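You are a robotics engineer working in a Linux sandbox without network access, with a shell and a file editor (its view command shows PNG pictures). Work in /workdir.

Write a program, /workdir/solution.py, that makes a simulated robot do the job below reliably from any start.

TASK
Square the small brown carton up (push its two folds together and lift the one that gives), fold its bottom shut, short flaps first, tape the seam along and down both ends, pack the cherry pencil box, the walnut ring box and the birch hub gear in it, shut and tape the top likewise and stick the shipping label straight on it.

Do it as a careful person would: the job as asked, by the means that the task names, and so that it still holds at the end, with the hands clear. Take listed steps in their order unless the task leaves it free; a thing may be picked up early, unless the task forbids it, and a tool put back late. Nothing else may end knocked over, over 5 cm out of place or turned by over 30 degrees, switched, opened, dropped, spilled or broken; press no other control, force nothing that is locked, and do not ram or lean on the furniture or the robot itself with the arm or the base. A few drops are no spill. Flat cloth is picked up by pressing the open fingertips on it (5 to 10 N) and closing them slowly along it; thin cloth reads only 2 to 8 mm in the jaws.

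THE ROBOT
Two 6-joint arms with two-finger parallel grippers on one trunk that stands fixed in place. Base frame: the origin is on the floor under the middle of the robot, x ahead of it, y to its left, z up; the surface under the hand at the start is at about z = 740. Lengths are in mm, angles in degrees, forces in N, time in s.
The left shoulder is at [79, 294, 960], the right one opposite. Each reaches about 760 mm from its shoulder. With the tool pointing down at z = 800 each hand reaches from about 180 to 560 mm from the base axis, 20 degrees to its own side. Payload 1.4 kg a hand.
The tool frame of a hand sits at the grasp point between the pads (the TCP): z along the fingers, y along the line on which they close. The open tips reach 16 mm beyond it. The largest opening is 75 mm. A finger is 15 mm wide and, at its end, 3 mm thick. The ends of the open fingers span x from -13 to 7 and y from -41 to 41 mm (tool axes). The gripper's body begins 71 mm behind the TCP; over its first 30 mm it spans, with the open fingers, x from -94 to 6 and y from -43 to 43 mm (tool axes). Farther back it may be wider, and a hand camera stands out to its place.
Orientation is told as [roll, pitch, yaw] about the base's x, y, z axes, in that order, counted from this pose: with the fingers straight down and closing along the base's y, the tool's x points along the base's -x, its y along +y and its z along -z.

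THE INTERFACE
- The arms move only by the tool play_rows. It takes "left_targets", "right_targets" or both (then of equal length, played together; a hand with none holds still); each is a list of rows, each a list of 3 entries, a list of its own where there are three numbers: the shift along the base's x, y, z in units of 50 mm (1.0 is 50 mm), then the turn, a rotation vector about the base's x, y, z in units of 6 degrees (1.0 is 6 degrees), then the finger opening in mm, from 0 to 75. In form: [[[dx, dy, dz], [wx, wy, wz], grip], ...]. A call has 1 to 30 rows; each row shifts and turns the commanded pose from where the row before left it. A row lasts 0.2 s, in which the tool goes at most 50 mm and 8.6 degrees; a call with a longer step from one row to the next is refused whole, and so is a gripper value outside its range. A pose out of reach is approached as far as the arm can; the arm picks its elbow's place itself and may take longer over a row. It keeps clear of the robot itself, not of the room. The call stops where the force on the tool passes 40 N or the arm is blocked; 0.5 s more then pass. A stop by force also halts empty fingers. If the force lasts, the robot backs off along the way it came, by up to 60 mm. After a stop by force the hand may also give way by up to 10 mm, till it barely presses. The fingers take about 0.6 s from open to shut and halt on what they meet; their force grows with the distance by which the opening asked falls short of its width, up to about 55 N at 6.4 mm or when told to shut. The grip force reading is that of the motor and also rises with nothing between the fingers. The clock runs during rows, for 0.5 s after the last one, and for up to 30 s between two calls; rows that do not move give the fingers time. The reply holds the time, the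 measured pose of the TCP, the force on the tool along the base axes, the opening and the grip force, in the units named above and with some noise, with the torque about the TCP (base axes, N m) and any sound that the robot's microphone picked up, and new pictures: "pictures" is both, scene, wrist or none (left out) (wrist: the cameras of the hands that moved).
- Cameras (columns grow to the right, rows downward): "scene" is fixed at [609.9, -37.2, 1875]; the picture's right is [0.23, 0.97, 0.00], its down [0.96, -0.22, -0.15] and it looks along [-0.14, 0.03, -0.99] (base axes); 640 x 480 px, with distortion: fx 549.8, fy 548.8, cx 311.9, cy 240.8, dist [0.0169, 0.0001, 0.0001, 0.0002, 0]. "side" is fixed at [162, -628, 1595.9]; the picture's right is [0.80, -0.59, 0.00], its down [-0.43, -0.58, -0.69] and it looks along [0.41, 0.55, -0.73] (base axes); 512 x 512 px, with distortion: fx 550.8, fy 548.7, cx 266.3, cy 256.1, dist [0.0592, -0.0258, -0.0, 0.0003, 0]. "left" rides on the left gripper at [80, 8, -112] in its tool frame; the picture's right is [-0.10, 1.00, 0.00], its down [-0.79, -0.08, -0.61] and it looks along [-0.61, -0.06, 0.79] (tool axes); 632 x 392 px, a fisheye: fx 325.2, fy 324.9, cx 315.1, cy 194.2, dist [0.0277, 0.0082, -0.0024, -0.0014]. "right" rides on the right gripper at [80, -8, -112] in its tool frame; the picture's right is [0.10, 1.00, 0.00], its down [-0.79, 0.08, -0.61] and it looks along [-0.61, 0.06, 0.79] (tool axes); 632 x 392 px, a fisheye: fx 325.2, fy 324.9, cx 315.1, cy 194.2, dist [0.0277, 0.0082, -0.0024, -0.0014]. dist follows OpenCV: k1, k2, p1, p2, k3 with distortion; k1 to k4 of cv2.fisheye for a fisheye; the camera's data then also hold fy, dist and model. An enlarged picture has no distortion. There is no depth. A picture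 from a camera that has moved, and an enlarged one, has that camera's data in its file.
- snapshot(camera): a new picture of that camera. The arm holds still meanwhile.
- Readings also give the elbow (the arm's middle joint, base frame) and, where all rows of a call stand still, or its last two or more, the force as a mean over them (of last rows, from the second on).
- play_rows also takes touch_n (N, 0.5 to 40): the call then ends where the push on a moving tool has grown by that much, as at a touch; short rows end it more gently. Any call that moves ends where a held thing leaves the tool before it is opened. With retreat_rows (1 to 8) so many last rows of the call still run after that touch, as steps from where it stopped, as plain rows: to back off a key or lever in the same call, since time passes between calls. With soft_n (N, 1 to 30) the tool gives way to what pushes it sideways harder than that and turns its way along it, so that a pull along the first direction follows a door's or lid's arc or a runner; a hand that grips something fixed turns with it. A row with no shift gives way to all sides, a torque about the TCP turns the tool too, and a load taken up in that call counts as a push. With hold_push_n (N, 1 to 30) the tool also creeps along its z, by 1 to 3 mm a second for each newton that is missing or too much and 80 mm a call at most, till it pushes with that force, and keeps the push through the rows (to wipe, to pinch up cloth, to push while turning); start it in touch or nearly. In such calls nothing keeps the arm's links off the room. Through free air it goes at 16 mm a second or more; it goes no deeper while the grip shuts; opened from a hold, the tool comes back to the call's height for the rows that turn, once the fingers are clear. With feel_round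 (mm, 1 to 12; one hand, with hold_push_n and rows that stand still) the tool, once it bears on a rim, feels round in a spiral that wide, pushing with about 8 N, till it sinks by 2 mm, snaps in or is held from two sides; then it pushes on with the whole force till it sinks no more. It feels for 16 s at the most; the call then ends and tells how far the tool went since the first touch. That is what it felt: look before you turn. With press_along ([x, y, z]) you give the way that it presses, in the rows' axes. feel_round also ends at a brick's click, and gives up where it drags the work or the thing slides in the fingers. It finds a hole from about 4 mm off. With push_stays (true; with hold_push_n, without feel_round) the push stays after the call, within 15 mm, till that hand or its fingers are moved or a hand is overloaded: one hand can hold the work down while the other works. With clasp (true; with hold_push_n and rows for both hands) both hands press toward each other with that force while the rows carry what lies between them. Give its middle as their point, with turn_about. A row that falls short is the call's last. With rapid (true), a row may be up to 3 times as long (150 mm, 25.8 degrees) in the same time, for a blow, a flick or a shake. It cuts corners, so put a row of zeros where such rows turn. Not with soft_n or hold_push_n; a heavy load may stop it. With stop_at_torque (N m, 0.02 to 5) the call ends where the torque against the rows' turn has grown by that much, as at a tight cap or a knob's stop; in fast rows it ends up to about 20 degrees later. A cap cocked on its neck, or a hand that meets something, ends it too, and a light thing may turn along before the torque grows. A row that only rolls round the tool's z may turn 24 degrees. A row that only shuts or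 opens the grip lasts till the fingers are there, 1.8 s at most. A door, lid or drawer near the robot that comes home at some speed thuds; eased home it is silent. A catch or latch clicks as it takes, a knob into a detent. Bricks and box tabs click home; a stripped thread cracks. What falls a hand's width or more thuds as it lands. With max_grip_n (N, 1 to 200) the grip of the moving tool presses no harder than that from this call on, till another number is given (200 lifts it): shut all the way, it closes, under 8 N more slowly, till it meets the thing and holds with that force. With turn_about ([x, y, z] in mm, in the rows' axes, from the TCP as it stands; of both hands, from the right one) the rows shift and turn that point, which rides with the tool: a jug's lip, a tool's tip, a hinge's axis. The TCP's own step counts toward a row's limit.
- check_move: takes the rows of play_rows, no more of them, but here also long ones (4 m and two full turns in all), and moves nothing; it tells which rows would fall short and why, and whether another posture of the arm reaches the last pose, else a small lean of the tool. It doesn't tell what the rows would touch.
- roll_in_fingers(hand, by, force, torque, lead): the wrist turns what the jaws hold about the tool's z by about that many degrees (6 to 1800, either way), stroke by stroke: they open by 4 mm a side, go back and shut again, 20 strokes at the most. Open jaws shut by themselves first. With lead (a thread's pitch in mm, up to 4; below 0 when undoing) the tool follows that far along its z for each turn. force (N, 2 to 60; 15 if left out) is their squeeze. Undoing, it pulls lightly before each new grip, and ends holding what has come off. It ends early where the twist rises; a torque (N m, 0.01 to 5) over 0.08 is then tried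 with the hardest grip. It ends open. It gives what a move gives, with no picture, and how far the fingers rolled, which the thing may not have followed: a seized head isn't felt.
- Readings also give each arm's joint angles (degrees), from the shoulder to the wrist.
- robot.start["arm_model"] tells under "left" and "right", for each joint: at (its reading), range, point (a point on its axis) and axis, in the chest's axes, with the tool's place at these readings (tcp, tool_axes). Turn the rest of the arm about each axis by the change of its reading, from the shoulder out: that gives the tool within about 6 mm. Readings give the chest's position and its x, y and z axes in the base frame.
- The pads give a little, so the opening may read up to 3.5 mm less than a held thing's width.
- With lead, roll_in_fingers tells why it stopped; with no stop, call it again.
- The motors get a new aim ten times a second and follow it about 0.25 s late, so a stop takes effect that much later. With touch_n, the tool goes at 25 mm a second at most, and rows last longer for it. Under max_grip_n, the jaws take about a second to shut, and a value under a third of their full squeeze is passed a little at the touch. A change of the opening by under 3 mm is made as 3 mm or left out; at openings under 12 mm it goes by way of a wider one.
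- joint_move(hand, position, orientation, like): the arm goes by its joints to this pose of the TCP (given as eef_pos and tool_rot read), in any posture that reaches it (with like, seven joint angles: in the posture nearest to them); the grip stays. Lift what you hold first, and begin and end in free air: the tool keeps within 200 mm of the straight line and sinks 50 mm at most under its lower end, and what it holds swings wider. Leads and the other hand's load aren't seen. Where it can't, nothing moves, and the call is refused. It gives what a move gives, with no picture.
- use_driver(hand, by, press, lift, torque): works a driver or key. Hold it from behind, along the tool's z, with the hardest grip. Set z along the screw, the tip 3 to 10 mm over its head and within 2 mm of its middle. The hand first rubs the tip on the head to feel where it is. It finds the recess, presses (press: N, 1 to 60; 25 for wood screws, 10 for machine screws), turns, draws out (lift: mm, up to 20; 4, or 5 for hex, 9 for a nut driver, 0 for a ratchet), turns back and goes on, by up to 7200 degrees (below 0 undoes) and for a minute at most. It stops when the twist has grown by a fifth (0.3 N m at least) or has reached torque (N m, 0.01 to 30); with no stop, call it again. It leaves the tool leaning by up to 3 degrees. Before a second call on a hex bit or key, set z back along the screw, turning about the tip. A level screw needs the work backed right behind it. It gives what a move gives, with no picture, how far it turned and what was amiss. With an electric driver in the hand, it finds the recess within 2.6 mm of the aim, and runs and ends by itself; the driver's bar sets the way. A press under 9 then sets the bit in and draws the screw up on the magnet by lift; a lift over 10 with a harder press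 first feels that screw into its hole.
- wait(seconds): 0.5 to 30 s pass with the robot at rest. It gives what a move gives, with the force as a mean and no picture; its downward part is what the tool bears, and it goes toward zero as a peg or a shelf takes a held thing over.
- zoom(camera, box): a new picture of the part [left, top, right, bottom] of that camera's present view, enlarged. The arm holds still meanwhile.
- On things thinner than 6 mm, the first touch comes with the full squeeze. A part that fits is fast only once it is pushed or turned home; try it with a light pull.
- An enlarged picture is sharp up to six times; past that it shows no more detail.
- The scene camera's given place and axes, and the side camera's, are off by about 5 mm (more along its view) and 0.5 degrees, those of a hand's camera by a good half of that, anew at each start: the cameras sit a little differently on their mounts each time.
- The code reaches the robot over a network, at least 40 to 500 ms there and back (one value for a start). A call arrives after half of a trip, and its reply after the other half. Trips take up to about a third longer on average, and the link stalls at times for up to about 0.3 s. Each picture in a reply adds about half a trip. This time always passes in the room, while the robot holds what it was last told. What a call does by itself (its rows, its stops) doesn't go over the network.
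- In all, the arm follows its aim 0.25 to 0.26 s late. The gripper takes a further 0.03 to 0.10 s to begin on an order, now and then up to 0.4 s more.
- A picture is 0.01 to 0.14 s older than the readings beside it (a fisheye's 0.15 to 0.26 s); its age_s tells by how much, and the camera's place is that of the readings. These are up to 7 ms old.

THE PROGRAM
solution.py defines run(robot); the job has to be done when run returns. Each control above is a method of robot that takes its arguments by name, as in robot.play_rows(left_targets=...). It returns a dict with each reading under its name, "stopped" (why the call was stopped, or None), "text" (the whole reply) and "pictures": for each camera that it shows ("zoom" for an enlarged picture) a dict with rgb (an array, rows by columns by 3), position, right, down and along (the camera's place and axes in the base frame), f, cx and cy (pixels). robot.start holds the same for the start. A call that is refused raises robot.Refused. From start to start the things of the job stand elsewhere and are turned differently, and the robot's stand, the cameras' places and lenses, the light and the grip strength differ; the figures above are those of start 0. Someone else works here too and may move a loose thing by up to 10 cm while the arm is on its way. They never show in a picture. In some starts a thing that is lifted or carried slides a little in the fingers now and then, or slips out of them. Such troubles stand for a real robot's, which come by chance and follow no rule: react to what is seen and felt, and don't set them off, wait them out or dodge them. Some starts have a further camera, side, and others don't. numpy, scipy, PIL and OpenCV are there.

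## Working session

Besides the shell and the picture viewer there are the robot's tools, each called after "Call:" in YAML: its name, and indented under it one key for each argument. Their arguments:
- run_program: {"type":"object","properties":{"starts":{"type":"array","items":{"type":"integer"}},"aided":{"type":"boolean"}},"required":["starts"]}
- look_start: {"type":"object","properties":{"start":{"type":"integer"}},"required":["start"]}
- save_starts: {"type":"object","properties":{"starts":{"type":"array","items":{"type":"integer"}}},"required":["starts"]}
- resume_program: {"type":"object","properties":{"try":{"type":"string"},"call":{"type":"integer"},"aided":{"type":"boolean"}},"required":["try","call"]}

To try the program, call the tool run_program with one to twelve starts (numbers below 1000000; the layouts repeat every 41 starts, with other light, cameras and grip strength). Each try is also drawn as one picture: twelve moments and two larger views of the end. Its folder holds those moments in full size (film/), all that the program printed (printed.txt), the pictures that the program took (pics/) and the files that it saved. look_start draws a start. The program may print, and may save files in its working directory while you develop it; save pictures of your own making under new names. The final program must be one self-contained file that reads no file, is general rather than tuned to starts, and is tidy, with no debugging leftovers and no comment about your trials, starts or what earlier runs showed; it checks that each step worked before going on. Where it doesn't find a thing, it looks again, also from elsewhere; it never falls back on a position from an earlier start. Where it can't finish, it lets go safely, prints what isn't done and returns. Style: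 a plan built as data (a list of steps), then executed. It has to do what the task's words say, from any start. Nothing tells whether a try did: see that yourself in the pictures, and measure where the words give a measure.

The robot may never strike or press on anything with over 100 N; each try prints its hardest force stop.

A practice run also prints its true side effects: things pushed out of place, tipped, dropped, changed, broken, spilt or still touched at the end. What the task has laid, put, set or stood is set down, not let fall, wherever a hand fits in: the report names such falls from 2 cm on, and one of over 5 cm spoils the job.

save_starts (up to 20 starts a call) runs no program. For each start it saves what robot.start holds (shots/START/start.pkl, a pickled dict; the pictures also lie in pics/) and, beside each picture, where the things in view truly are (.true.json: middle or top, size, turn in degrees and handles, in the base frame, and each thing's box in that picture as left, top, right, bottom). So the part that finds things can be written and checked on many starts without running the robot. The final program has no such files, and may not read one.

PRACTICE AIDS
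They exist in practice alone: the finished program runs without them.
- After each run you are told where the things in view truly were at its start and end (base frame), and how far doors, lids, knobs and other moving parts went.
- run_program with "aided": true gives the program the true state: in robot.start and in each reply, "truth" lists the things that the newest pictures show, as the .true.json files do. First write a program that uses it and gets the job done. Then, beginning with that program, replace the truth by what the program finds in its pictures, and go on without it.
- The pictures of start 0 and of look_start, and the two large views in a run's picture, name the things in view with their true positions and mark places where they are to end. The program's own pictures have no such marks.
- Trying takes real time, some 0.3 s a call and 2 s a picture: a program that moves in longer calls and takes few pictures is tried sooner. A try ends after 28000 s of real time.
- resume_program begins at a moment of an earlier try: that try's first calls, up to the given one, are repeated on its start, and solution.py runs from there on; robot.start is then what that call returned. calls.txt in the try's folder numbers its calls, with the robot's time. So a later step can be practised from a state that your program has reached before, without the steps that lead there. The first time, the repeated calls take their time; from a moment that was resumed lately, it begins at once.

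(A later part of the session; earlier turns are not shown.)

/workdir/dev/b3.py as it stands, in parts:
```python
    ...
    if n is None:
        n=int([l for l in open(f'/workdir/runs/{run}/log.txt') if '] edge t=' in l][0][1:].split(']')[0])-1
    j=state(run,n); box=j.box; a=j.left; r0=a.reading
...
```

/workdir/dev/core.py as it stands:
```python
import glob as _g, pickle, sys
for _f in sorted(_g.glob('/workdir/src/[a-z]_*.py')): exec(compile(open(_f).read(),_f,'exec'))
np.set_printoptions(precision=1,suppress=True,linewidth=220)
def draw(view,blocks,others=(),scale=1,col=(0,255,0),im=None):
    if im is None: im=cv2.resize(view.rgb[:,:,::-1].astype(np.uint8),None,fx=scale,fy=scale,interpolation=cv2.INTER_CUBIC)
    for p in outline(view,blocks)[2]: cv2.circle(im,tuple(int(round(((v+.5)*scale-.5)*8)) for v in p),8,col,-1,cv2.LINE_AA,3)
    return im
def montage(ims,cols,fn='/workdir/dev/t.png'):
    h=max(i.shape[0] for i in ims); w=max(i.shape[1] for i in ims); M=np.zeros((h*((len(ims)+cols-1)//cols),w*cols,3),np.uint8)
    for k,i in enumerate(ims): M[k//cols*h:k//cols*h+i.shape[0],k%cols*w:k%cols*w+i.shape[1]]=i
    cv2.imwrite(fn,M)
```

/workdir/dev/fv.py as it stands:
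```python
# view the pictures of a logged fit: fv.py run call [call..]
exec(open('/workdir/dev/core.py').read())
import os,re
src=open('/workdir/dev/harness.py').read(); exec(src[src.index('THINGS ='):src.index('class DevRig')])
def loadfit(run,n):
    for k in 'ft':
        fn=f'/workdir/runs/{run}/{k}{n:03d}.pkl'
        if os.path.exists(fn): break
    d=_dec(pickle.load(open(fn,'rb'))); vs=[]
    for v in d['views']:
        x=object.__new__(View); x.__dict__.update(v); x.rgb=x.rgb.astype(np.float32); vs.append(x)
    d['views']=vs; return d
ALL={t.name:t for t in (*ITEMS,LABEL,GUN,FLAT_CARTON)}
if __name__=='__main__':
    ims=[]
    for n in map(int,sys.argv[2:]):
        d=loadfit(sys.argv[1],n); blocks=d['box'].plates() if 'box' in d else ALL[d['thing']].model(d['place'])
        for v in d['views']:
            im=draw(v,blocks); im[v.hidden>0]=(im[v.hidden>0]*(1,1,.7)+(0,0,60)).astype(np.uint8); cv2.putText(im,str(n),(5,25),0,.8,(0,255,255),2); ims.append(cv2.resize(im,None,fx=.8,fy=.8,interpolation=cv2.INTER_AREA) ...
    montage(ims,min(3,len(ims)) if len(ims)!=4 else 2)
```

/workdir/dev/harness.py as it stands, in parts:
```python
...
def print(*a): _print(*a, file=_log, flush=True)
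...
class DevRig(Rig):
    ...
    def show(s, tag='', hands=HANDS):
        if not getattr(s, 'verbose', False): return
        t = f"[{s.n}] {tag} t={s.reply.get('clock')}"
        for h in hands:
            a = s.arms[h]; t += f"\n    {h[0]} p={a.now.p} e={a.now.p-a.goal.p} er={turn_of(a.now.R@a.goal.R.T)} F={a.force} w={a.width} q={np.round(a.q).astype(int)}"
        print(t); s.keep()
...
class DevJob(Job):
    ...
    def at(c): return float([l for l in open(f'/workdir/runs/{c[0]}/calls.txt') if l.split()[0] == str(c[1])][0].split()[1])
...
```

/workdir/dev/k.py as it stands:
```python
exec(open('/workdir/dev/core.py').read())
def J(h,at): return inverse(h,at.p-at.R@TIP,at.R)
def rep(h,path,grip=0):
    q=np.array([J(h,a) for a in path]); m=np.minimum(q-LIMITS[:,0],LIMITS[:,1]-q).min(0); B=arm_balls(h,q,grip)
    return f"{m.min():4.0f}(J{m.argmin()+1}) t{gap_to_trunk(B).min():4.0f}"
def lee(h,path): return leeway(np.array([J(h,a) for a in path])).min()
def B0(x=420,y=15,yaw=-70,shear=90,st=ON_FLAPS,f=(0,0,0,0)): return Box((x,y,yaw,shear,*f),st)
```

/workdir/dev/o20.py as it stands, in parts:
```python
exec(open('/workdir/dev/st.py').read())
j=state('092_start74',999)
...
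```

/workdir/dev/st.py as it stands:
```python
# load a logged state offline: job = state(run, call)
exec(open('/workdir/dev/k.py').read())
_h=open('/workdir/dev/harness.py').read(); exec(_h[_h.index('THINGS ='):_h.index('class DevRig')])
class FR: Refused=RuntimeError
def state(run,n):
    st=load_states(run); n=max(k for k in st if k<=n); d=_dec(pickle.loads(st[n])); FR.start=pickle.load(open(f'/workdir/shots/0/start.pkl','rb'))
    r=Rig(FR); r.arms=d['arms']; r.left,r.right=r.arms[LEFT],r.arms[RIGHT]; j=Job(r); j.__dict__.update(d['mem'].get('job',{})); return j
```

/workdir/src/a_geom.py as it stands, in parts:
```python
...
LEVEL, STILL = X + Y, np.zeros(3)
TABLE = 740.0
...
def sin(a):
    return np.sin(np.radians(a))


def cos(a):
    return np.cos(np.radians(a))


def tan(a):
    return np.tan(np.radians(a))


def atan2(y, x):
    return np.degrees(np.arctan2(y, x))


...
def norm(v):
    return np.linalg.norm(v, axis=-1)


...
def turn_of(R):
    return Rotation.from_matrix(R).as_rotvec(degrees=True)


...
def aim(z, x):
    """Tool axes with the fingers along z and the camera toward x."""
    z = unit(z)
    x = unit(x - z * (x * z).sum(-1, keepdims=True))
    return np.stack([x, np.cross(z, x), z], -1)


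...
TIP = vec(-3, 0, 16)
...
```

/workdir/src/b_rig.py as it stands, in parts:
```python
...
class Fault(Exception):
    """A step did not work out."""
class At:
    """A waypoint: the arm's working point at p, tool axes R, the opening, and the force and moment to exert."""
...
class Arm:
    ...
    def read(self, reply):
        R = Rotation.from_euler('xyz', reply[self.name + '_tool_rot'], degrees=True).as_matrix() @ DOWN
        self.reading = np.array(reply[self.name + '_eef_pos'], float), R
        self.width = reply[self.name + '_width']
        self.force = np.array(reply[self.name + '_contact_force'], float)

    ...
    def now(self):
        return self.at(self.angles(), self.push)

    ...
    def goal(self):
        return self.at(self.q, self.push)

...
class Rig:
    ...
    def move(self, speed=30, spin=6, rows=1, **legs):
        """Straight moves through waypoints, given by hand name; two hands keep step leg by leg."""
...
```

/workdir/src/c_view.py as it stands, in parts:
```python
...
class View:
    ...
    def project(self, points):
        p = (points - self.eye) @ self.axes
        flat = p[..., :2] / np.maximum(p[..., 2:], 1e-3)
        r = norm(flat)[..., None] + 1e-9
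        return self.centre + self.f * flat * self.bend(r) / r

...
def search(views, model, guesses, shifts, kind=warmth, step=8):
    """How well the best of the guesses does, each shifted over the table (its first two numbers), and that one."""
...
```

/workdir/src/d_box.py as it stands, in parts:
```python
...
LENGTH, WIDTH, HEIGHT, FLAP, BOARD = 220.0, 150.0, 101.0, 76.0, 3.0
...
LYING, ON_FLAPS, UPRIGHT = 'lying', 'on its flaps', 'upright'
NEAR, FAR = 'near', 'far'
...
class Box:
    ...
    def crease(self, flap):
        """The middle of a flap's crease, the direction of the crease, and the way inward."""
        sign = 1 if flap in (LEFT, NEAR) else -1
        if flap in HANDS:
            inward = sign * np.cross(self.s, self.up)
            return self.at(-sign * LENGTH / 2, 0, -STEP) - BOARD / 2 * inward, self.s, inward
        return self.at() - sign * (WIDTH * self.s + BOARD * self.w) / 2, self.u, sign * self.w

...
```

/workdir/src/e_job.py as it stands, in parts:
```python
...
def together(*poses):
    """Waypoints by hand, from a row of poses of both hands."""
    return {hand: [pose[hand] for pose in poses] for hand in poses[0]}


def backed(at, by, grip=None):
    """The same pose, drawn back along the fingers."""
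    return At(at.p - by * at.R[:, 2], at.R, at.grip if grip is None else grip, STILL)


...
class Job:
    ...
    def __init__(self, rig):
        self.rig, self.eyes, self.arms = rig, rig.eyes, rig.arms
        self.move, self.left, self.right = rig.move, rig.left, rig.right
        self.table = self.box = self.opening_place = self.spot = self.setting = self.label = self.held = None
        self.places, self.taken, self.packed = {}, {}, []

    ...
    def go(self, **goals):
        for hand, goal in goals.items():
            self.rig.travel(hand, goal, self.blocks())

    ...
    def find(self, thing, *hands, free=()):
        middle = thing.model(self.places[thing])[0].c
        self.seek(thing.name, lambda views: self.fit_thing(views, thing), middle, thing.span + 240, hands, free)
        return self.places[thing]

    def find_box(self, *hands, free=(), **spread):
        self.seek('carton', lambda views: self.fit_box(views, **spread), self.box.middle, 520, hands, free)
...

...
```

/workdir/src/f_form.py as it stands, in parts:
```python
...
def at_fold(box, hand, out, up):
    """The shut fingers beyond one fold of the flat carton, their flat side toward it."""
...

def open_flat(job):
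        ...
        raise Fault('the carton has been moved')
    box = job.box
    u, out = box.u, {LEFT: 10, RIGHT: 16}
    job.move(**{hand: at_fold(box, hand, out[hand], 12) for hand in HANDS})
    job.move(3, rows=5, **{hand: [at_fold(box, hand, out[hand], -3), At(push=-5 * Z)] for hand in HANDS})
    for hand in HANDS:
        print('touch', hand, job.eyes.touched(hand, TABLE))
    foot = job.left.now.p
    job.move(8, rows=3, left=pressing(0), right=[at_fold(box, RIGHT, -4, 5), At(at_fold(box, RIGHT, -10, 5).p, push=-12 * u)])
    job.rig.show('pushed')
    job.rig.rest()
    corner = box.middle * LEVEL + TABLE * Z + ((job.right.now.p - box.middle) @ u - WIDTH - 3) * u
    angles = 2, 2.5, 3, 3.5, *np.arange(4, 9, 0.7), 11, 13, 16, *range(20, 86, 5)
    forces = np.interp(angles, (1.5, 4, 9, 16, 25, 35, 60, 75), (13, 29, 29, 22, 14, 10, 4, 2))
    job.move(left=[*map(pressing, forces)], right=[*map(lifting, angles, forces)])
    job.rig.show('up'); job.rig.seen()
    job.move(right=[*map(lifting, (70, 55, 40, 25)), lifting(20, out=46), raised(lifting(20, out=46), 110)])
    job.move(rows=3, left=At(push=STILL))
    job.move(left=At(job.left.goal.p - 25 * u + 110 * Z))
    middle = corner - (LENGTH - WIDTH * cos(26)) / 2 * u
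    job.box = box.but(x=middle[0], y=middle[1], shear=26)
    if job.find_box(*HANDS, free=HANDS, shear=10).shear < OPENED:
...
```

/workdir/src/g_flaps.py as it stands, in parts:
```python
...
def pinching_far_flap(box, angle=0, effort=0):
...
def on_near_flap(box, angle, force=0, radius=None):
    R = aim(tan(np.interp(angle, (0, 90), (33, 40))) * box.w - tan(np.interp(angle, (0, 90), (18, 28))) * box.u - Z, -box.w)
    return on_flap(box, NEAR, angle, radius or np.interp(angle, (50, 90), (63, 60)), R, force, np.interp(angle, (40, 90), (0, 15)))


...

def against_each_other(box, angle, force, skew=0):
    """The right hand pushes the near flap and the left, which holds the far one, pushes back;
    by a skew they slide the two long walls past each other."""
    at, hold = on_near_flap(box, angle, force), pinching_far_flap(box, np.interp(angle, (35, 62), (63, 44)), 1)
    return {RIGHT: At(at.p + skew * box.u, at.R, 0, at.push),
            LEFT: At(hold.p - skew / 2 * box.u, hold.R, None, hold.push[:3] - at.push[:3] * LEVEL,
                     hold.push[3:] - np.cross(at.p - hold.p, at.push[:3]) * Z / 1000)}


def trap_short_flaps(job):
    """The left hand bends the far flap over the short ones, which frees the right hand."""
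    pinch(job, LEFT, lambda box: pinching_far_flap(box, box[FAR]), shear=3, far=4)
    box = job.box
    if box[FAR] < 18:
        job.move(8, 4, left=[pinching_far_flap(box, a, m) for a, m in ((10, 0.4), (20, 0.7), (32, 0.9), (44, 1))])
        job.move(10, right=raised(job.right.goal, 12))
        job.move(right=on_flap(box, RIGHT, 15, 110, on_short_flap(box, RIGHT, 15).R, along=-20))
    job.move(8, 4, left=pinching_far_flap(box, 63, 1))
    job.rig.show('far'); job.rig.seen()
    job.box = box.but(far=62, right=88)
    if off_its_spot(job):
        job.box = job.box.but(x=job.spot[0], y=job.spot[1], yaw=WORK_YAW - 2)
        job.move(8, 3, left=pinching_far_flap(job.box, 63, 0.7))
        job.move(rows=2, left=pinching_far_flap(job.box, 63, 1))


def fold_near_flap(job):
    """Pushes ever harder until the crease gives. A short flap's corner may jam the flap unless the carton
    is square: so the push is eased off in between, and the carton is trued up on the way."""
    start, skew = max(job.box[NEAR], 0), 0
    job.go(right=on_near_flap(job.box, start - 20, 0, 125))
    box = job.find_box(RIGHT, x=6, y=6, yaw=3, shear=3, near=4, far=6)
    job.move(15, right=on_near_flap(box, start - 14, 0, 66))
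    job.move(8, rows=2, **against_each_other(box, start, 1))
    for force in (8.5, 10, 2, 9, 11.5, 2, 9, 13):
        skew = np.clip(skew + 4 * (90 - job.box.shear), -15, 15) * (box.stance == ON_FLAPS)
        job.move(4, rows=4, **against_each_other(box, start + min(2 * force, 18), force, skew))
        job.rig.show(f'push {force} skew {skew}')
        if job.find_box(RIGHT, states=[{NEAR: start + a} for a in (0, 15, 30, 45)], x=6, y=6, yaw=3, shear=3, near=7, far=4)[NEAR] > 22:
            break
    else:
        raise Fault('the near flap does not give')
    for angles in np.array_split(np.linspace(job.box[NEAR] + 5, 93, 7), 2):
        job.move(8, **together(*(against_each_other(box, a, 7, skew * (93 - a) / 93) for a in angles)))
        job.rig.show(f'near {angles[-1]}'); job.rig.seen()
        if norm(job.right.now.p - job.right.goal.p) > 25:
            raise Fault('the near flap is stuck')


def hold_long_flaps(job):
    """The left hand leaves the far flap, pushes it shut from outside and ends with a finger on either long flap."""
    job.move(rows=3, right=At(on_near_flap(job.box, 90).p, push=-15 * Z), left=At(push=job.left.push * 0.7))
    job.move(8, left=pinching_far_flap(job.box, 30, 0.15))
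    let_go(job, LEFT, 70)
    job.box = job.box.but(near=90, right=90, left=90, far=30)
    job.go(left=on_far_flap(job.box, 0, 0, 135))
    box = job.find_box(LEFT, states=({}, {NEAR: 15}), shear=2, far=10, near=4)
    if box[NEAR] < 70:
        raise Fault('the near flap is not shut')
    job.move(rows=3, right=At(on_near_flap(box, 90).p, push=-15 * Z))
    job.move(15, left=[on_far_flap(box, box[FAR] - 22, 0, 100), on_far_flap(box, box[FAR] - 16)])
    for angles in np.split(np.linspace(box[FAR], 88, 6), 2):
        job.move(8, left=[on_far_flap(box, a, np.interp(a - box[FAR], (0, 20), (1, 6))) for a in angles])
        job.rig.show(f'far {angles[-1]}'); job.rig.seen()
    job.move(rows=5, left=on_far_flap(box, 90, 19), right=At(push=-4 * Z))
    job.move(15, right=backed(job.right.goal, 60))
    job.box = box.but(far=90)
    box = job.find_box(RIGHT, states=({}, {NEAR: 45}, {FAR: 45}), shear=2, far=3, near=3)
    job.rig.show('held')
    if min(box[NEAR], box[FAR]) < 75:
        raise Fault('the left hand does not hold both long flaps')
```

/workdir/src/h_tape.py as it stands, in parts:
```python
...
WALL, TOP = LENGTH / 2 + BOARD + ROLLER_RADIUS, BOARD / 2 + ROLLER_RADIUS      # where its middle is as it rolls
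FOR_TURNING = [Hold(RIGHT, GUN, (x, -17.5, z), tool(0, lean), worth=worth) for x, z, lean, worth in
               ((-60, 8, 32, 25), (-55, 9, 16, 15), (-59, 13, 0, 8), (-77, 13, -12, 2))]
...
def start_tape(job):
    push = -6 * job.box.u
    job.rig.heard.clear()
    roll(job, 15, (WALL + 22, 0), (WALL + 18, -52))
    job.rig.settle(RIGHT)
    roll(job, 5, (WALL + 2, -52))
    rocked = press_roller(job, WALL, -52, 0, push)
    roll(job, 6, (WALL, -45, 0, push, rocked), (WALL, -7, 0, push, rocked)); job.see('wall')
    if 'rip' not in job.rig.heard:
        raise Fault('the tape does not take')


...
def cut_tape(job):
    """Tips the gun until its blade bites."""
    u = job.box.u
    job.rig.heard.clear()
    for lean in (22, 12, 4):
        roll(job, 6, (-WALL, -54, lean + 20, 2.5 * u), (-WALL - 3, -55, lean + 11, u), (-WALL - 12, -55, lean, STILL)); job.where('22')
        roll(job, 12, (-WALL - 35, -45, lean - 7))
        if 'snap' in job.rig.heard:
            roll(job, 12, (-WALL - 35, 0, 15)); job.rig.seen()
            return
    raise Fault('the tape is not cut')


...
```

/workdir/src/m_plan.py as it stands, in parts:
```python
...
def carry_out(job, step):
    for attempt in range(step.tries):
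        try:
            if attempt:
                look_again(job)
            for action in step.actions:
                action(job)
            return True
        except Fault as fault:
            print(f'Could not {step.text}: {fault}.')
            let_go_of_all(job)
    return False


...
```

```bash
cd /workdir; cat > dev/nf2.py <<'E'
exec(open('/workdir/dev/st.py').read())
import re
run,a,b=sys.argv[1],int(sys.argv[2]),int(sys.argv[3])
L=open(f'/workdir/runs/{run}/log.txt').read().splitlines()
for i,l in enumerate(L):
    m=re.match(r'\[(\d+)\] (push \S+ skew .{1,5}|near .{2}|fit)',l)
    if m and a<=int(m[1])<=b:
        j=state(run,int(m[1])); B=j.box; A=np.c_[B.u,B.w,Z]; h=B.crease(NEAR)[0]
        if m[2]=='fit': print('      fit',re.search(r'\[(-?[\d.]+ ){7}-?[\d.]+\]',l)[0],l[l.find('err'):] if 'err' in l else ''); continue
        print(m[1],m[2],'tip',(j.right.now.p-h)@A,'goal',(j.right.goal.p-h)@A,'F',j.right.force@A,'Le',(j.left.now.p-j.left.goal.p)@A)
E
for a in "51 196 222" "51 597 612" "77 533 550" "79 651 690" "55 569 582"; do set -- $a; echo "## $1"; python3 dev/nf2.py 097_start$1 $2 $3 | cut -c1-135; done
```

```text
## 51
      fit [432.1 -53.1 -40.5 87.7 88.3 88.1 -4.6 63.3] err [-1.9 -1.3 0.5] -0.5
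206 push 8.5 skew 9.179 tip [ 8.2 20.2 68.5] goal [ 9.2 12.  62.2] F [-2.9 -8.5  0.2] Le [ 3.3 -9.4 -1.4]
      fit [427.9 -55.3 -39.2 87.3 88.2 88.1 18.6 65.4] err [-3.1 -0.3 0.5] -0.2
210 push 10 skew 15.0  tip [21.3 46.7 74.5] goal [15.9 17.2 62. ] F [-3.5 -3.8 -2.4] Le [ 13.9 -52.5   0.3]
      fit [390.1 -105.3 -49.4 86.9 88.1 88.3 4.2 65.7] err [-1.6 1.1 0.5] 0.6
214 push 2 skew 15.0  tip [15.8 78.5 66.1] goal [16.  65.3 63.4] F [1.6 5.1 1.7] Le [ 14.2 -19.5  -0.7]
      fit [416.4 -75.1 -43.9 88.5 88.2 88.3 5.1 63.8] err [-1 -0.8 0.5] 0.1
218 push 9 skew 15.0  tip [20.6 77.3 76.2] goal [13.7 40.7 62. ] F [-1.6 -4.3 -1.5] Le [ 15.  -32.2  -0.3]
      fit [407 -86.9 -46.7 88.1 88.2 88.3 4.8 64.3] err [-1.3 0.5 0.5] 0.3
222 push 11.5 skew 15.0  tip [20.8 91.9 75.4] goal [13.8 56.2 62. ] F [1.1 1.8 1.5] Le [ 20.2 -41.7  -0.3]
## 51
      fit [429 -48.9 -41.6 88.2 88 87.9 1.2 62.9] err [-3.5 -1.3 0.5] 0.4
607 push 8.5 skew 0.0 t tip [ 2.7 30.4 70.8] goal [-0.  14.1 61.7] F [-1.1 -8.5  0.4] Le [ 3.5 -5.2 -1.3]
      fit [427.8 -50.9 -40.8 87 88 87.7 23.9 65] err [-3.3 -1.6 0.5] 0.2
611 near 60 tip [15.2 78.3 42.4] goal [ 7.  55.  32.8] F [-2.8 -0.9  2.9] Le [ 13.8 -36.6  -0.7]
## 77
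      fit [428.6 -52.2 -41.1 92.3 87.4 88 0.1 69.2] err [-5.5 1.4 1.5] -0.1
543 push 8.5 skew -0.0  tip [ 4.7 29.4 69.8] goal [-0.  12.4 62.1] F [-3.1 -8.6  0. ] Le [ 2.2 -2.   0. ]
      fit [428 -53.1 -41 91.9 87.4 88 23.4 70.9] err [-4.8 1.3 1.5] 0.0
547 near 60 tip [ 8.9 55.4 18. ] goal [ 6.6 53.9 33. ] F [-2.9 -3.6  0.2] Le [ 10.  -22.3   0.7]
549 near 93 tip [ 13.2  43.  -19.9] goal [15.4 61.4  4. ] F [-0.2  0.4  1.9] Le [  8.6 -16.7   0.6]
## 79
      fit [419.6 -46.1 -40.7 88 88 87.8 -0.8 65] err [-4.6 -0.8 0.5] 0.3
661 push 8.5 skew 0.0 t tip [ 3.7  6.2 61.1] goal [-0.  13.8 61.8] F [ -0.5 -18.4   5.4] Le [-0.5  5.4 -0.4]
      fit [427.6 -33.5 -37 86.9 88 87.7 0.1 66] err [-4.2 -0.9 1.5] 0.0
665 push 10 skew 0.0 t tip [ 1.7 -8.5 61. ] goal [-1.3  0.3 61.5] F [  0.1 -15.4   6.1] Le [-0.4  5.9 -0.8]
      fit [427.8 -33 -36.8 86.8 88 87.5 0.1 66.2] err [-4.1 -1.3 1.5] 0.2
669 push 2 skew 0.0 t tip [  2.5 -15.2  63.7] goal [ -2.5 -16.5  63.4] F [3.2 3.6 0.4] Le [ 1.   1.5 -0.7]
      fit [426.3 -38.4 -38 87.4 88 87.4 -1.2 66.4] err [-4 -0.3 0.5] 0.0
673 push 9 skew 0.0 t tip [-0.3 -2.1 61. ] goal [-2.6  5.  61.5] F [ -3.3 -18.5   6. ] Le [-1.8  6.3 -0.5]
      fit [428.2 -31.4 -36.2 86.9 88 87.3 0 66.3] err [-3.4 -1.1 0.5] -0.2
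677 push 11.5 skew 0.0 t tip [ 0.6 -8.6 60.5] goal [-1.6 -1.7 61.5] F [ -0.9 -15.4   7.3] Le [-1.5  6.4 -0.1]
      fit [428.4 -30.8 -35.7 86.8 88 87.2 0.6 66.3] err [-3.6 -1.2 0.5] 0.3
681 push 2 skew 0.0 t tip [ -0.1 -17.1  62.9] goal [ -3.4 -18.5  63.4] F [ 3.2  3.1 -0.1] Le [ 0.2 -0.2 -1.3]
      fit [424.9 -38.2 -37.2 86.9 88 87.1 -0.2 66.7] err [-3.6 -0.8 0.5] -0.2
685 push 9 skew 0.0 t tip [ 1.5 -4.2 60.7] goal [-1.7  5.7 61.5] F [ -0.9 -18.9   4.9] Le [-0.5  1.6 -0.9]
      fit [426.3 -35.4 -36 86.8 88 87.1 1.4 66.6] err [-3.4 -1.1 1.5] -0.0
689 push 13 skew 0.0 t tip [ 1.9 -5.4 59. ] goal [-2.5  2.8 61.5] F [ -2.3 -20.1   5. ] Le [-0.4  2.2 -0.5]
## 55
      fit [435 -53.6 -39.3 91.8 88 88 5 64.1] err [-4.4 -0.9 0.5] -0.3
579 push 8.5 skew -0.0  tip [ 6.8 24.9 64.2] goal [-0.  13.5 61.9] F [-2.3 -9.5 -0.2] Le [ 0.9 -2.1 -0.4]
      fit [434 -52.9 -39.2 90.7 87.9 88 30.9 64.6] err [-4.4 -1.1 1.5] -0.2
```

```bash
cd /workdir; cat > dev/t1.py <<'E'
import sys; A=sys.argv[1:]; sys.argv=sys.argv[:1]; __name__='x'
exec(open('/workdir/dev/fv.py').read())
import glob
ims=[]
for a in A:
    run,n=a.split(':'); n=min((int(f[-7:-4]) for f in glob.glob(f'/workdir/runs/{run}/f[0-9]*.pkl')),key=lambda k:abs(k-int(n))); d=loadfit(run,n)
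    for k,v in enumerate(d['views']):
        im=v.rgb[:,:,::-1].astype(np.uint8)
        if k==0: c=v.project(d['box'].at()).astype(int); im=cv2.resize(im[max(c[1]-130,0):c[1]+130,max(c[0]-150,0):c[0]+150],(452,392),interpolation=cv2.INTER_CUBIC)
        im=np.ascontiguousarray(im); cv2.putText(im,f'{run[-2:]}:{n}',(5,25),0,.8,(0,255,255),2); ims.append(im)
    print(n,{k:(round(x['now'],1)) for k,x in d['truth'].items() if 'now' in x})
montage(ims,2)
E
python3 dev/t1.py 097_start79:667 097_start55:581
```

```text
668 {'back top flap': -1.6, 'left top flap': 90.6, 'left wall': 92.3, 'front top flap': 62.2, 'left bottom flap': 89.7, 'back wall': 87.7, 'right top flap': 89.0, 'front bottom flap': 89.9, 'back bottom flap': 90.0, 'right wall': 92.3}
582 {'back top flap': 26.3, 'left top flap': 89.4, 'left wall': 88.8, 'front top flap': 64.2, 'right top flap': 87.5, 'back wall': 91.2, 'left bottom flap': 89.7, 'front bottom flap': 89.9, 'right wall': 88.8, 'back bottom flap': 89.9}
```

View /workdir/dev/t.png

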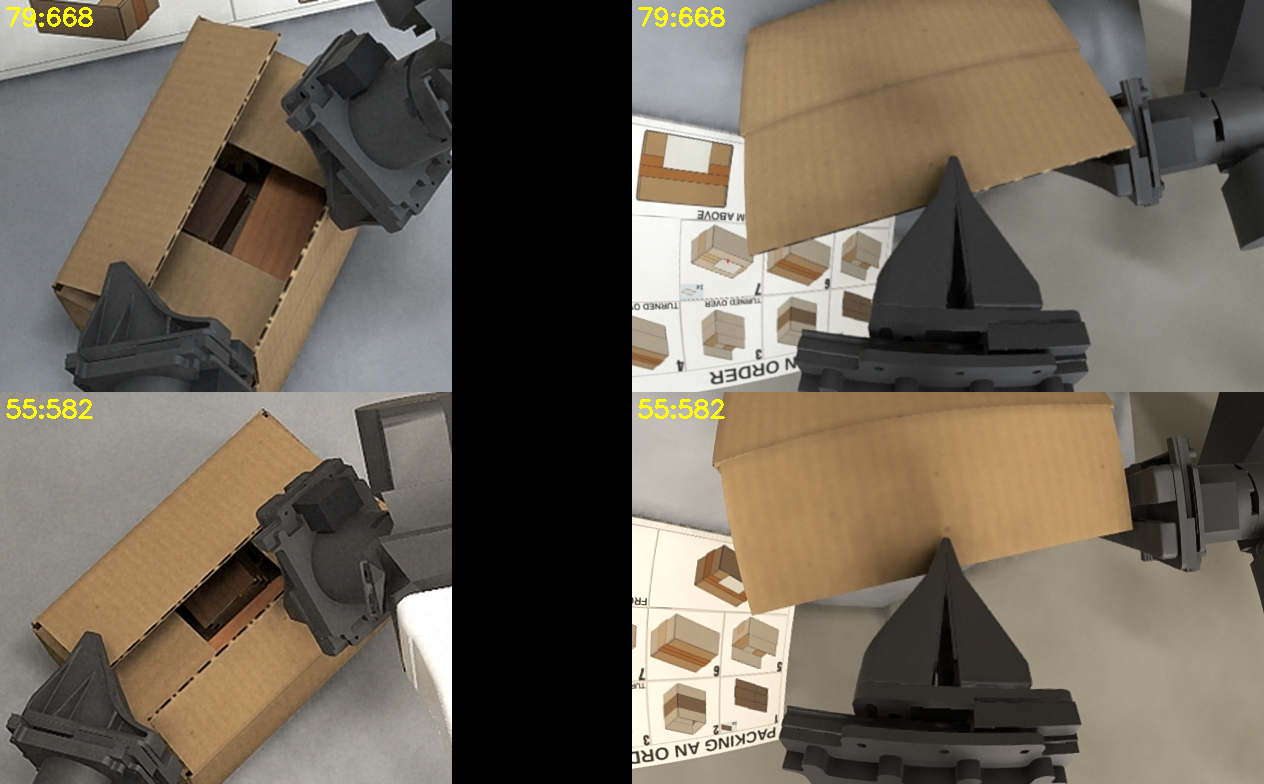

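```bash
cd /workdir; cat > dev/t1.py <<'E'
exec(open('/workdir/dev/st.py').read())
def corner_u(at,B):
    P=np.array([(x,y,z) for x in (-94,) for y in (-43,0,43) for z in (-71,)],float); return ((at.p+(P-TIP)@at.R.T-B.crease(NEAR)[0])@B.u).max()
for run,n in (('097_start79',665),('097_start79',269),('097_start46',281),('097_start58',294),('097_start51',607),('097_start55',579),('097_start61',229),('097_start72',240),('097_start44',307)):
    j=state(run,n); B=j.box; a=j.left.now; print(run[-2:],n,'shear %.1f'%B.shear,'corner u %.0f'%corner_u(a,B),'goal %.0f'%corner_u(j.left.goal,B),'er',turn_of(a.R@j.left.goal.R.T)@np.c_[B.u,B.w,Z])
def pf(box,angle,lean,u0,r=48):
    along = cos(angle) * Z - sin(angle) * box.w
    return At(box.crease(FAR)[0] - u0 * box.u + r * along, aim(tan(lean) * box.u - along, -along), None,STILL)
for lean,u0 in ((64,87),(68,90),(72,90),(76,90),(80,90)):
    o=f'{lean} {u0} cu {corner_u(pf(B0(432,-55,-39),63,lean,u0),B0(432,-55,-39)):.0f}'
    for st in (ON_FLAPS,UPRIGHT):
        for x,y,yaw in ((432,-55,-39),(402,-55,-43),(402,-75,-36),(442,-35,-46)):
            B=B0(x,y,yaw,90,st); P=[pf(B,a,lean,u0) for a in (0,30,63)]; o+=' |'+rep(LEFT,P+[backed(P[0],65),backed(P[1],70)])
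    print(o)
E
python3 dev/t1.py
```

```text
79 665 shear 86.9 corner u -119 goal -121 er [-1.3 -0.5  1.8]
79 269 shear 88.2 corner u -120 goal -124 er [-0.6 -0.5  2.5]
46 281 shear 88.9 corner u -123 goal -125 er [-0.6 -0.7  1.6]
58 294 shear 87.2 corner u -119 goal -124 er [-0.6 -1.   1.8]
51 607 shear 88.2 corner u -119 goal -120 er [-0.8 -0.1 -1.1]
55 579 shear 91.8 corner u -130 goal -130 er [-0.1  0.  -0.3]
61 229 shear 90.1 corner u -125 goal -125 er [ 0.2  0.4 -0.4]
72 240 shear 90.4 corner u -125 goal -126 er [-0.1  0.7 -1.1]
44 307 shear 87.5 corner u -122 goal -124 er [-0.1 -0.1 -1.1]
64 87 cu -125 |  29(J3) t  51 |  25(J3) t  49 |  31(J3) t  49 |  24(J3) t  50 |  16(J4) t  35 |  11(J4) t  30 |  18(J3) t  28 |   7(J4) t  40
68 90 cu -137 |  23(J3) t  50 |  20(J3) t  48 |  26(J3) t  48 |  21(J3) t  49 |   8(J4) t  28 |   3(J4) t  24 |  13(J3) t  22 |   0(J4) t  32
72 90 cu -145 |  18(J3) t  49 |  15(J3) t  48 |  20(J3) t  48 |  16(J3) t  49 |   1(J4) t  21 |  -5(J4) t   7 |   6(J4) t  15 |  -6(J4) t  20
76 90 cu -152 |  13(J3) t  46 |  10(J3) t  29 |  15(J3) t  48 |  12(J3) t  42 |  -6(J4) t  14 | -12(J4) t  -8 |  -2(J4) t   8 | -12(J4) t   9
80 90 cu -160 |   9(J3) t  27 |   5(J3) t  10 |  10(J3) t  31 |   8(J4) t  26 | -13(J4) t   3 | -19(J4) t -19 | -10(J4) t  -6 | -17(J4) t   2
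```

```bash
cd /workdir; cat > dev/t1.py <<'E'
exec(open('/workdir/dev/st.py').read())
import re
for s in (44,46,55,58,61,64,69,72,77):
    run=f'097_start{s}'; o=f'{s}'
    for l in open(f'/workdir/runs/{run}/log.txt'):
        if m:=re.match(r'\[(\d+)\] (push \S+|near .{2})',l):
            j=state(run,int(m[1])); B=j.box; d=(j.right.now.p-B.crease(NEAR)[0]-(j.left.now.p-j.left.goal.p)*LEVEL)@np.c_[B.w,Z]
            o+=f" {m[2].replace('push ','F').replace('near ','N')}:r{norm(d):.0f}/a{atan2(*d):.0f}"
    print(o)
def pf(box,angle,lean,u0,r=48):
    along = cos(angle) * Z - sin(angle) * box.w
    return At(box.crease(FAR)[0] - u0 * box.u + r * along, aim(tan(lean) * box.u - along, -along), None,STILL)
for x,y,yaw in ((432,-55,-39),(442,-35,-46),(402,-55,-43)):
    B=B0(x,y,yaw,90,UPRIGHT); P=[pf(B,a,68,90) for a in (0,30,44,63)]; print([rep(LEFT,[p]) for p in P+[backed(P[0],65),backed(P[1],70)]])
E
python3 dev/t1.py
```

```text
44 F8.5:r64/a16 F10:r71/a25 N63:r73/a65 N93:r69/a84 F8.5:r71/a22 N63:r71/a63 N93:r65/a84
46 F8.5:r62/a-1 F10:r64/a-13 F2:r64/a-11 F9:r71/a24 N63:r74/a65 N93:r70/a84 F8.5:r71/a21 N63:r71/a64 N93:r66/a85
55 F8.5:r75/a25 N61:r74/a61 N93:r68/a83 F8.5:r70/a23 N64:r70/a65 N93:r65/a83
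58 F8.5:r64/a-3 F10:r68/a19 N61:r73/a62 N93:r70/a84
61 F8.5:r71/a23 N64:r69/a65 N93:r63/a84 F8.5:r67/a23 N64:r68/a65 N93:r64/a84
64 F8.5:r78/a25 N60:r81/a61 N93:r70/a83 F8.5:r52/a76 N92:r56/a83 N93:r56/a83
69 F8.5:r65/a14 F10:r70/a25 N63:r73/a68 N93:r71/a85 F8.5:r70/a20 N63:r70/a63 N93:r65/a85
72 F8.5:r72/a22 N64:r71/a65 N93:r67/a83 F8.5:r73/a23 N63:r74/a64 N93:r69/a83
77 F8.5:r76/a28 N60:r87/a63 N93:r76/a86 F8.5:r76/a24 N60:r80/a77 N93:r63/a108 F8.5:r80/a24 N64:r140/a73 F8.5:r79/a27 N61:r86/a63 N93:r71/a86
['  25(J3) t  61', '  24(J3) t  63', '  24(J3) t  66', '   8(J4) t  28', '  16(J3) t  53', '  12(J3) t  47']
['  30(J3) t  62', '  22(J3) t  63', '  20(J3) t  65', '   0(J4) t  32', '  21(J3) t  55', '  10(J3) t  35']
['  22(J3) t  59', '  19(J3) t  61', '  19(J3) t  65', '   3(J4) t  24', '  13(J3) t  45', '   8(J3) t  26']
```

```bash
cd /workdir; sed -n '/== .62. 4 open/,/^.126\]/p' runs/097_start49/log.txt | grep -v "^    C\|] fit" | cut -c1-135 | tail -22; grep -h -A2 "\] pushed" runs/097_start{44,51,55,69}/log.txt | grep "^    r" | cut -c1-135;  grep -h -A3 "\] up t" runs/097_start{44,51,55,69}/log.txt | grep "^    r" | cut -c1-135
```

```text
touch left -1.7437623725446656
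touch right -3.6517185476409395
[170] pushed t=336.4
    l p=[422.6 140.7 742.4] e=[-0.8 0.7 1.1] er=[0.8 0.1 0.1] F=[-0.3 9.7 19.2] w=0.0 q=[10 48 98 25 61 17]
    r p=[453.9 -235.4 747.4] e=[4.4 -7.1 2.4] er=[-1.7 -1.1 0.1] F=[-1.4 -16.5 -0.8] w=0.0 q=[10 50 84 45 90  6]
   [172] >> ['stopped in row 7 (right hand): the arm was blocked; the commanded pose is now the measured one']
Could not open the flat carton: the move was cut short: stopped in row 7 (right hand): the arm was blocked; the commanded pose is now t
touch left -2.205314174060959
touch right -3.2791260887277076
[197] pushed t=383.5
    l p=[418.9 147.5 743] e=[-0.2 2.6 1.3] er=[1.6 0.3 -0] F=[0 10.5 21.6] w=0.0 q=[ 10  47 100  24  61  17]
    r p=[462.7 -227.9 750.4] e=[8.5 -4.7 5.4] er=[-1 -1.6 0.6] F=[-0.8 -16.3 -0.2] w=0.0 q=[11 51 82 47 90  5]
   [199] >> ['stopped in row 7 (right hand): the arm was blocked; the commanded pose is now the measured one']
Could not open the flat carton: the move was cut short: stopped in row 7 (right hand): the arm was blocked; the commanded pose is now t
touch left -2.166926146485366
touch right -3.499903124130924
[224] pushed t=430.0
    l p=[421.3 152.2 742.5] e=[-0.5 1.4 0.8] er=[1 0.2 0] F=[-1.3 10.4 20] w=0.0 q=[  9  47 100  24  61  17]
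    r p=[464.1 -223.8 748.8] e=[3.8 -7.6 3.8] er=[-1.5 -0.8 0.3] F=[0.3 -15.3 -0.9] w=0.0 q=[11 53 79 48 90  5]
   [226] >> ['stopped in row 7 (right hand): the arm was blocked; the commanded pose is now the measured one']
Could not open the flat carton: the move was cut short: stopped in row 7 (right hand): the arm was blocked; the commanded pose is now t
== GAVE UP
    r p=[443.1 -202.8 744.6] e=[0.1 0.2 -0.4] er=[0.8 -0 0.3] F=[0.7 -14.6 -0.7] w=0.0 q=[13 52 82 46 90  7]
    r p=[445.4 -228.4 741.6] e=[-1.9 2 -3.4] er=[1 0.6 0] F=[0.3 -15.2 -2] w=0.0 q=[ 9 49 88 43 90  4]
    r p=[457.9 -225.8 746.3] e=[3.1 -0.2 1.3] er=[0.8 -0.4 0.1] F=[0.1 -15.1 -1.9] w=0.0 q=[10 50 85 45 90  4]
    r p=[439.9 -228 741.6] e=[-1.1 -0.9 -3.4] er=[-0.1 0.2 0.4] F=[0.1 -15.1 -2.4] w=0.0 q=[10 50 85 44 90  5]
    r p=[427.1 -71.3 883.5] e=[-0.7 -1.6 11.1] er=[-0.3 -1 0.4] F=[3.5 -1.5 1.1] w=0.0 q=[24 45 66 64 75 18]
    r p=[437.7 -95 883.5] e=[2.5 -0.3 11] er=[0.1 -0.8 0] F=[3.2 -1 1.5] w=0.0 q=[20 40 74 62 74 16]
    r p=[442.3 -93.8 877.3] e=[0.7 -1.2 4.9] er=[-0.1 -0.8 0.1] F=[5.8 -0.8 0.2] w=0.0 q=[21 42 71 63 74 16]
    r p=[429.4 -92 880.9] e=[0.1 2.3 8.5] er=[0.2 -0.7 0.2] F=[5.5 -0.2 1.6] w=0.0 q=[21 42 71 63 74 16]
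```

```bash
cd /workdir; cp -r src src_bak8; python3 - <<'E'
def sub(f,*pairs):
    s=open(f).read()
    for a,b in pairs:
        assert s.count(a)==1,(f,a,s.count(a)); s=s.replace(a,b)
    open(f,'w').write(s)
s=open('src/g_flaps.py').read()
a=s.index('def against_each_other'); b=s.index('def trap_short_flaps')
s=s[:a]+'''def against_each_other(box, angle, force):
    """The right hand pushes the near flap and the left, which holds the far one, pushes back."""
    at, hold = on_near_flap(box, angle, force), pinching_far_flap(box, np.interp(angle, (35, 62), (63, 44)), 1)
    return {RIGHT: at, LEFT: At(hold.p, hold.R, None, hold.push[:3] - at.push[:3] * LEVEL,
                                hold.push[3:] - np.cross(at.p - hold.p, at.push[:3]) * Z / 1000)}


'''+s[b:]
a=s.index('def fold_near_flap'); b=s.index('def hold_long_flaps')
s=s[:a]+'''def fold_near_flap(job):
    """Pushes ever harder until both the picture and the fingertips tell that the crease has given, then on until shut."""
    start = max(job.box[NEAR], 0)
    job.go(right=on_near_flap(job.box, start - 20, 0, 125))
    box = job.find_box(RIGHT, x=6, y=6, yaw=3, shear=3, near=4, far=6)
    job.move(15, right=on_near_flap(box, start - 14, 0, 66))
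    job.move(8, rows=2, **against_each_other(box, start, 1))
    for force in (8.5, 10, 11.5, 2, 10, 12, 14):
        job.move(4, rows=4, **against_each_other(box, start + min(2 * force, 18), force))
        job.rig.show(f'push {force} skew 0')
        seen = job.find_box(RIGHT, states=[{NEAR: start + a} for a in (0, 15, 30, 45)], x=6, y=6, yaw=3, shear=3, near=7, far=4)
        tip = job.right.now.p - seen.crease(NEAR)[0]
        felt = atan2(tip @ seen.w + 5, tip[2])
        if min(seen[NEAR], felt) > 20:
            break
        if felt > seen[NEAR] + 30:
            raise Fault('the fingers have slid off the near flap')
    else:
        raise Fault('the near flap does not give')
    for angles in np.array_split(np.linspace(min(seen[NEAR], felt) + 5, 93, 7), 2):
        job.move(8, **together(*(against_each_other(box, a, 7) for a in angles)))
        job.rig.show(f'near {angles[-1]}'); job.rig.seen()
        if norm(job.right.now.p - job.right.goal.p) > 25:
            raise Fault('the near flap is stuck')


'''+s[b:]
open('src/g_flaps.py','w').write(s)
sub('src/g_flaps.py',
('''    along = cos(angle) * Z - sin(angle) * box.w
    return At(box.crease(FAR)[0] - 87 * box.u + 48 * along, aim(tan(64) * box.u - along, -along), None,''',
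'''    """The left hand on the far flap's end, so flat that the near flap's corner passes the gripper."""
    along, lean = cos(angle) * Z - sin(angle) * box.w, 67 if box.stance == UPRIGHT else 70
    return At(box.crease(FAR)[0] - 91 * box.u + 48 * along, aim(tan(lean) * box.u - along, -along), None,'''),
('np.interp(angle, (50, 90), (63, 60)), R, force','np.interp(angle, (0, 30, 90), (61, 56, 57)), R, force'))
sub('src/f_form.py',
("right=[at_fold(box, RIGHT, -4, 5), At(at_fold(box, RIGHT, -10, 5).p, push=-12 * u)])","right=[at_fold(box, RIGHT, -4, 4), At(at_fold(box, RIGHT, -8, 3.5).p, push=-12 * u)])"),
("    corner = box.middle * LEVEL + TABLE * Z + ((job.right.now.p - box.middle) @ u - WIDTH - 3) * u\n",
 "    tip, most = job.right.now.p, 29 - 5 * (job.attempt % 2)\n    corner = box.middle * LEVEL + max(TABLE, tip[2] - 4) * Z + ((tip - box.middle) @ u - WIDTH - 3) * u\n"),
("(13, 29, 29, 22, 14, 10, 4, 2))","(13, most, most, 22, 14, 10, 4, 2))"))
sub('src/e_job.py',("self.places, self.taken, self.packed = {}, {}, []","self.places, self.taken, self.packed, self.attempt = {}, {}, [], 0"))
sub('src/m_plan.py',("""    for attempt in range(step.tries):
        try:
            if attempt:""","""    for job.attempt in range(step.tries):
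        try:
            if job.attempt:"""))
s=open('src/h_tape.py').read()
s=s.replace('-52','-LEG').replace("(WALL, -45, 0, push, rocked)","(WALL, 7 - LEG, 0, push, rocked)").replace('-54, lean','-LEG - 2, lean').replace('-55, lean','-LEG - 3, lean').replace("-45, lean - 7","7 - LEG, lean - 7")
s=s.replace("FOR_TURNING = [","LEG = 47                                                # how far the tape goes down each end\nFOR_TURNING = [",1)
open('src/h_tape.py','w').write(s)
E
grep -n "LEG" src/h_tape.py | cut -c1-150
sed -n '/== .753. 23/,$p' runs/097_start46/log.txt | grep -v "^    C" | cut -c1-150 | head -16; echo; sed -n '/23 take the label/,$p' runs/097_start72/log.txt | cut -c1-150 | grep -v "^    r p" | head -22
```

```text
6:LEG = 47                                                # how far the tape goes down each end
115:    roll(job, 15, (WALL + 22, 0), (WALL + 18, -LEG))
117:    roll(job, 5, (WALL + 2, -LEG))
118:    rocked = press_roller(job, WALL, -LEG, 0, push)
119:    roll(job, 6, (WALL, 7 - LEG, 0, push, rocked), (WALL, -7, 0, push, rocked)); job.see('wall')
145:    roll(job, 6, (-WALL, -17, 55, push, rocked), (-WALL, -LEG, 55, push, rocked)); job.see('down',-110)
153:        roll(job, 6, (-WALL, -LEG - 2, lean + 20, 2.5 * u), (-WALL - 3, -LEG - 3, lean + 11, u), (-WALL - 12, -LEG - 3, lean, STILL)); job.where('
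154:        roll(job, 12, (-WALL - 35, 7 - LEG, lean - 7))
== [753] 23 take the label off the feeder t=1161.4
[755] fit True [430.2 -49.4 -38.7 92 89.9 90 89.1 88.8] d=[0 -0 -0 0] cnt=[[189, 176]] |s|=0.2 err [-0.1 -1.1 1.5] 0.3
[759] label True [507.8 -379.6 23.4] d=[-0.6 0.4 0.3] cnt=[[66, 64], [57, 57]] |s|=0.8 true [509.0, -378.0, 815.0] -66.0
[769] label True [507.8 -379.7 23.5] d=[0 -0.1 0.1] cnt=[[66, 64], [74, 74]] |s|=2.0 true [509.0, -378.0, 815.0] -66.0
   [774] >> ['stopped in row 3 (right hand): the force on the tool passed its limit at 40 N (the readings are from after the stop); the commanded pose
Could not take the label off the feeder: the move was cut short: stopped in row 3 (right hand): the force on the tool passed its limit at 40 N (the re
[789] fit True [430.1 -49.3 -38.7 92.2 86.8 84.4 79.9 87.1] d=[-0 0.1 -0.1 0.2] cnt=[[197, 186], [142, 122], [172, 160]] |s|=1.2 err [-0.3 -0.9 1.5] 0
[791] fit True [430.2 -49.4 -38.7 91.9 86.7 84.2 79.6 87] d=[0 -0 0.1 -0.2] cnt=[[199, 186]] |s|=0.3 err [-0 -1.1 1.5] 0.3
[795] label False [507.8 -379.7 23.5] d=[0 0 0] cnt=[[33, 2], [1, 1]] |s|=0.1 true [398.0, -381.0, 808.0] -125.0
Could not take the label off the feeder: the label is not to be seen.
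[808] fit True [430.2 -49.4 -38.8 92.2 86.3 83.6 74.1 87.3] d=[0 0 -0.1 0.3] cnt=[[221, 191], [154, 123], [164, 146]] |s|=1.2 err [-0.2 -0.9 1.5] 0.2
[810] fit True [430.3 -49.4 -38.7 92 86.2 83.5 74 87.2] d=[0 -0 0.1 -0.2] cnt=[[222, 189]] |s|=0.2 err [0 -1.1 1.5] 0.3
[814] label False [507.8 -379.7 23.5] d=[0 0 0] cnt=[[42, 8], [23, 13]] |s|=0.3 true [408.0, -382.0, 806.0] -107.0
Could not take the label off the feeder: the label is not to be seen.
== GAVE UP

== [737] 23 take the label off the feeder t=1123.0
[739] fit True [432.3 -44.7 -41.1 90.9 86.6 88.9 82.6 87.7] d=[-0.1 -0.1 -0 0] cnt=[[205, 183]] |s|=0.2 err [-6.2 0.7 1.5] -0.1
    C [488.0, 13.0, 792.0] yaw -41.0 tilt 90 bbf=90 btf=90 ftf=90 ltf=90 rtf=90 bw=91 lw=89 rw=89
[743] label True [504.9 -322.4 15.4] d=[0.3 -2.8 -0.1] cnt=[[58, 58], [50, 50]] |s|=0.4 true [510.0, -322.0, 815.0] -75.0
[753] label True [505.1 -322.5 15.3] d=[0.1 -0.2 -0.1] cnt=[[56, 56], [60, 60]] |s|=1.3 true [510.0, -322.0, 815.0] -75.0
[758] label t=1153.6
    C [488.0, 13.0, 792.0] yaw -41.0 tilt 90 bbf=90 rbf=90 btf=90 ftf=90 ltf=90 rtf=90 bw=91 rw=89
[763] label False [505.1 -322.5 15.3] d=[0 0 0] cnt=[[8, 0]] |s|=0.0 true [438.0, -10.0, 959.0] 51.0
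== [763] 24 lay the label on the carton t=None
[767] fit True [432.4 -44.8 -41.1 90.9 86.1 88.9 82.6 87.7] d=[0 -0.1 -0 0] cnt=[[173, 161], [69, 66]] |s|=0.4 err [-6.2 0.6 1.5] -0.1
    C [488.0, 13.0, 792.0] yaw -41.0 tilt 90 bbf=90 fbf=90 rbf=90 btf=90 ftf=90 ltf=90 rtf=90 bw=91 lw=89 rw=89
== [779] 25 press the label down t=1186.6
Could not press the label down: the label is not to be seen.
[802] fit True [498.2 -92.4 -57.1 91.3 86.1 88.2 82 86.5] d=[65.8 -47.6 -16 0.4] cnt=[[187, 172], [75, 54], [142, 131]] |s|=1.3 err [-6.5 0.5 1.5] -0.
    C [568.0, -50.0, 792.0] yaw -57.0 tilt 90 bbf=90 rbf=90 btf=90 ftf=90 ltf=90 rtf=90 bw=91 rw=89
Could not press the label down: the label is not to be seen.
[825] fit True [498.2 -92.6 -57 91 85.4 88.3 82.4 89.4] d=[0 -0.2 0 -0.3] cnt=[[196, 177], [106, 95], [164, 154]] |s|=1.5 err [-6.3 0.1 1.5] -0.0
    C [568.0, -50.0, 792.0] yaw -57.0 tilt 90 bbf=90 rbf=90 btf=90 ftf=90 ltf=90 rtf=90 bw=91 rw=89
Could not press the label down: the label is not to be seen.
== GAVE UP
```

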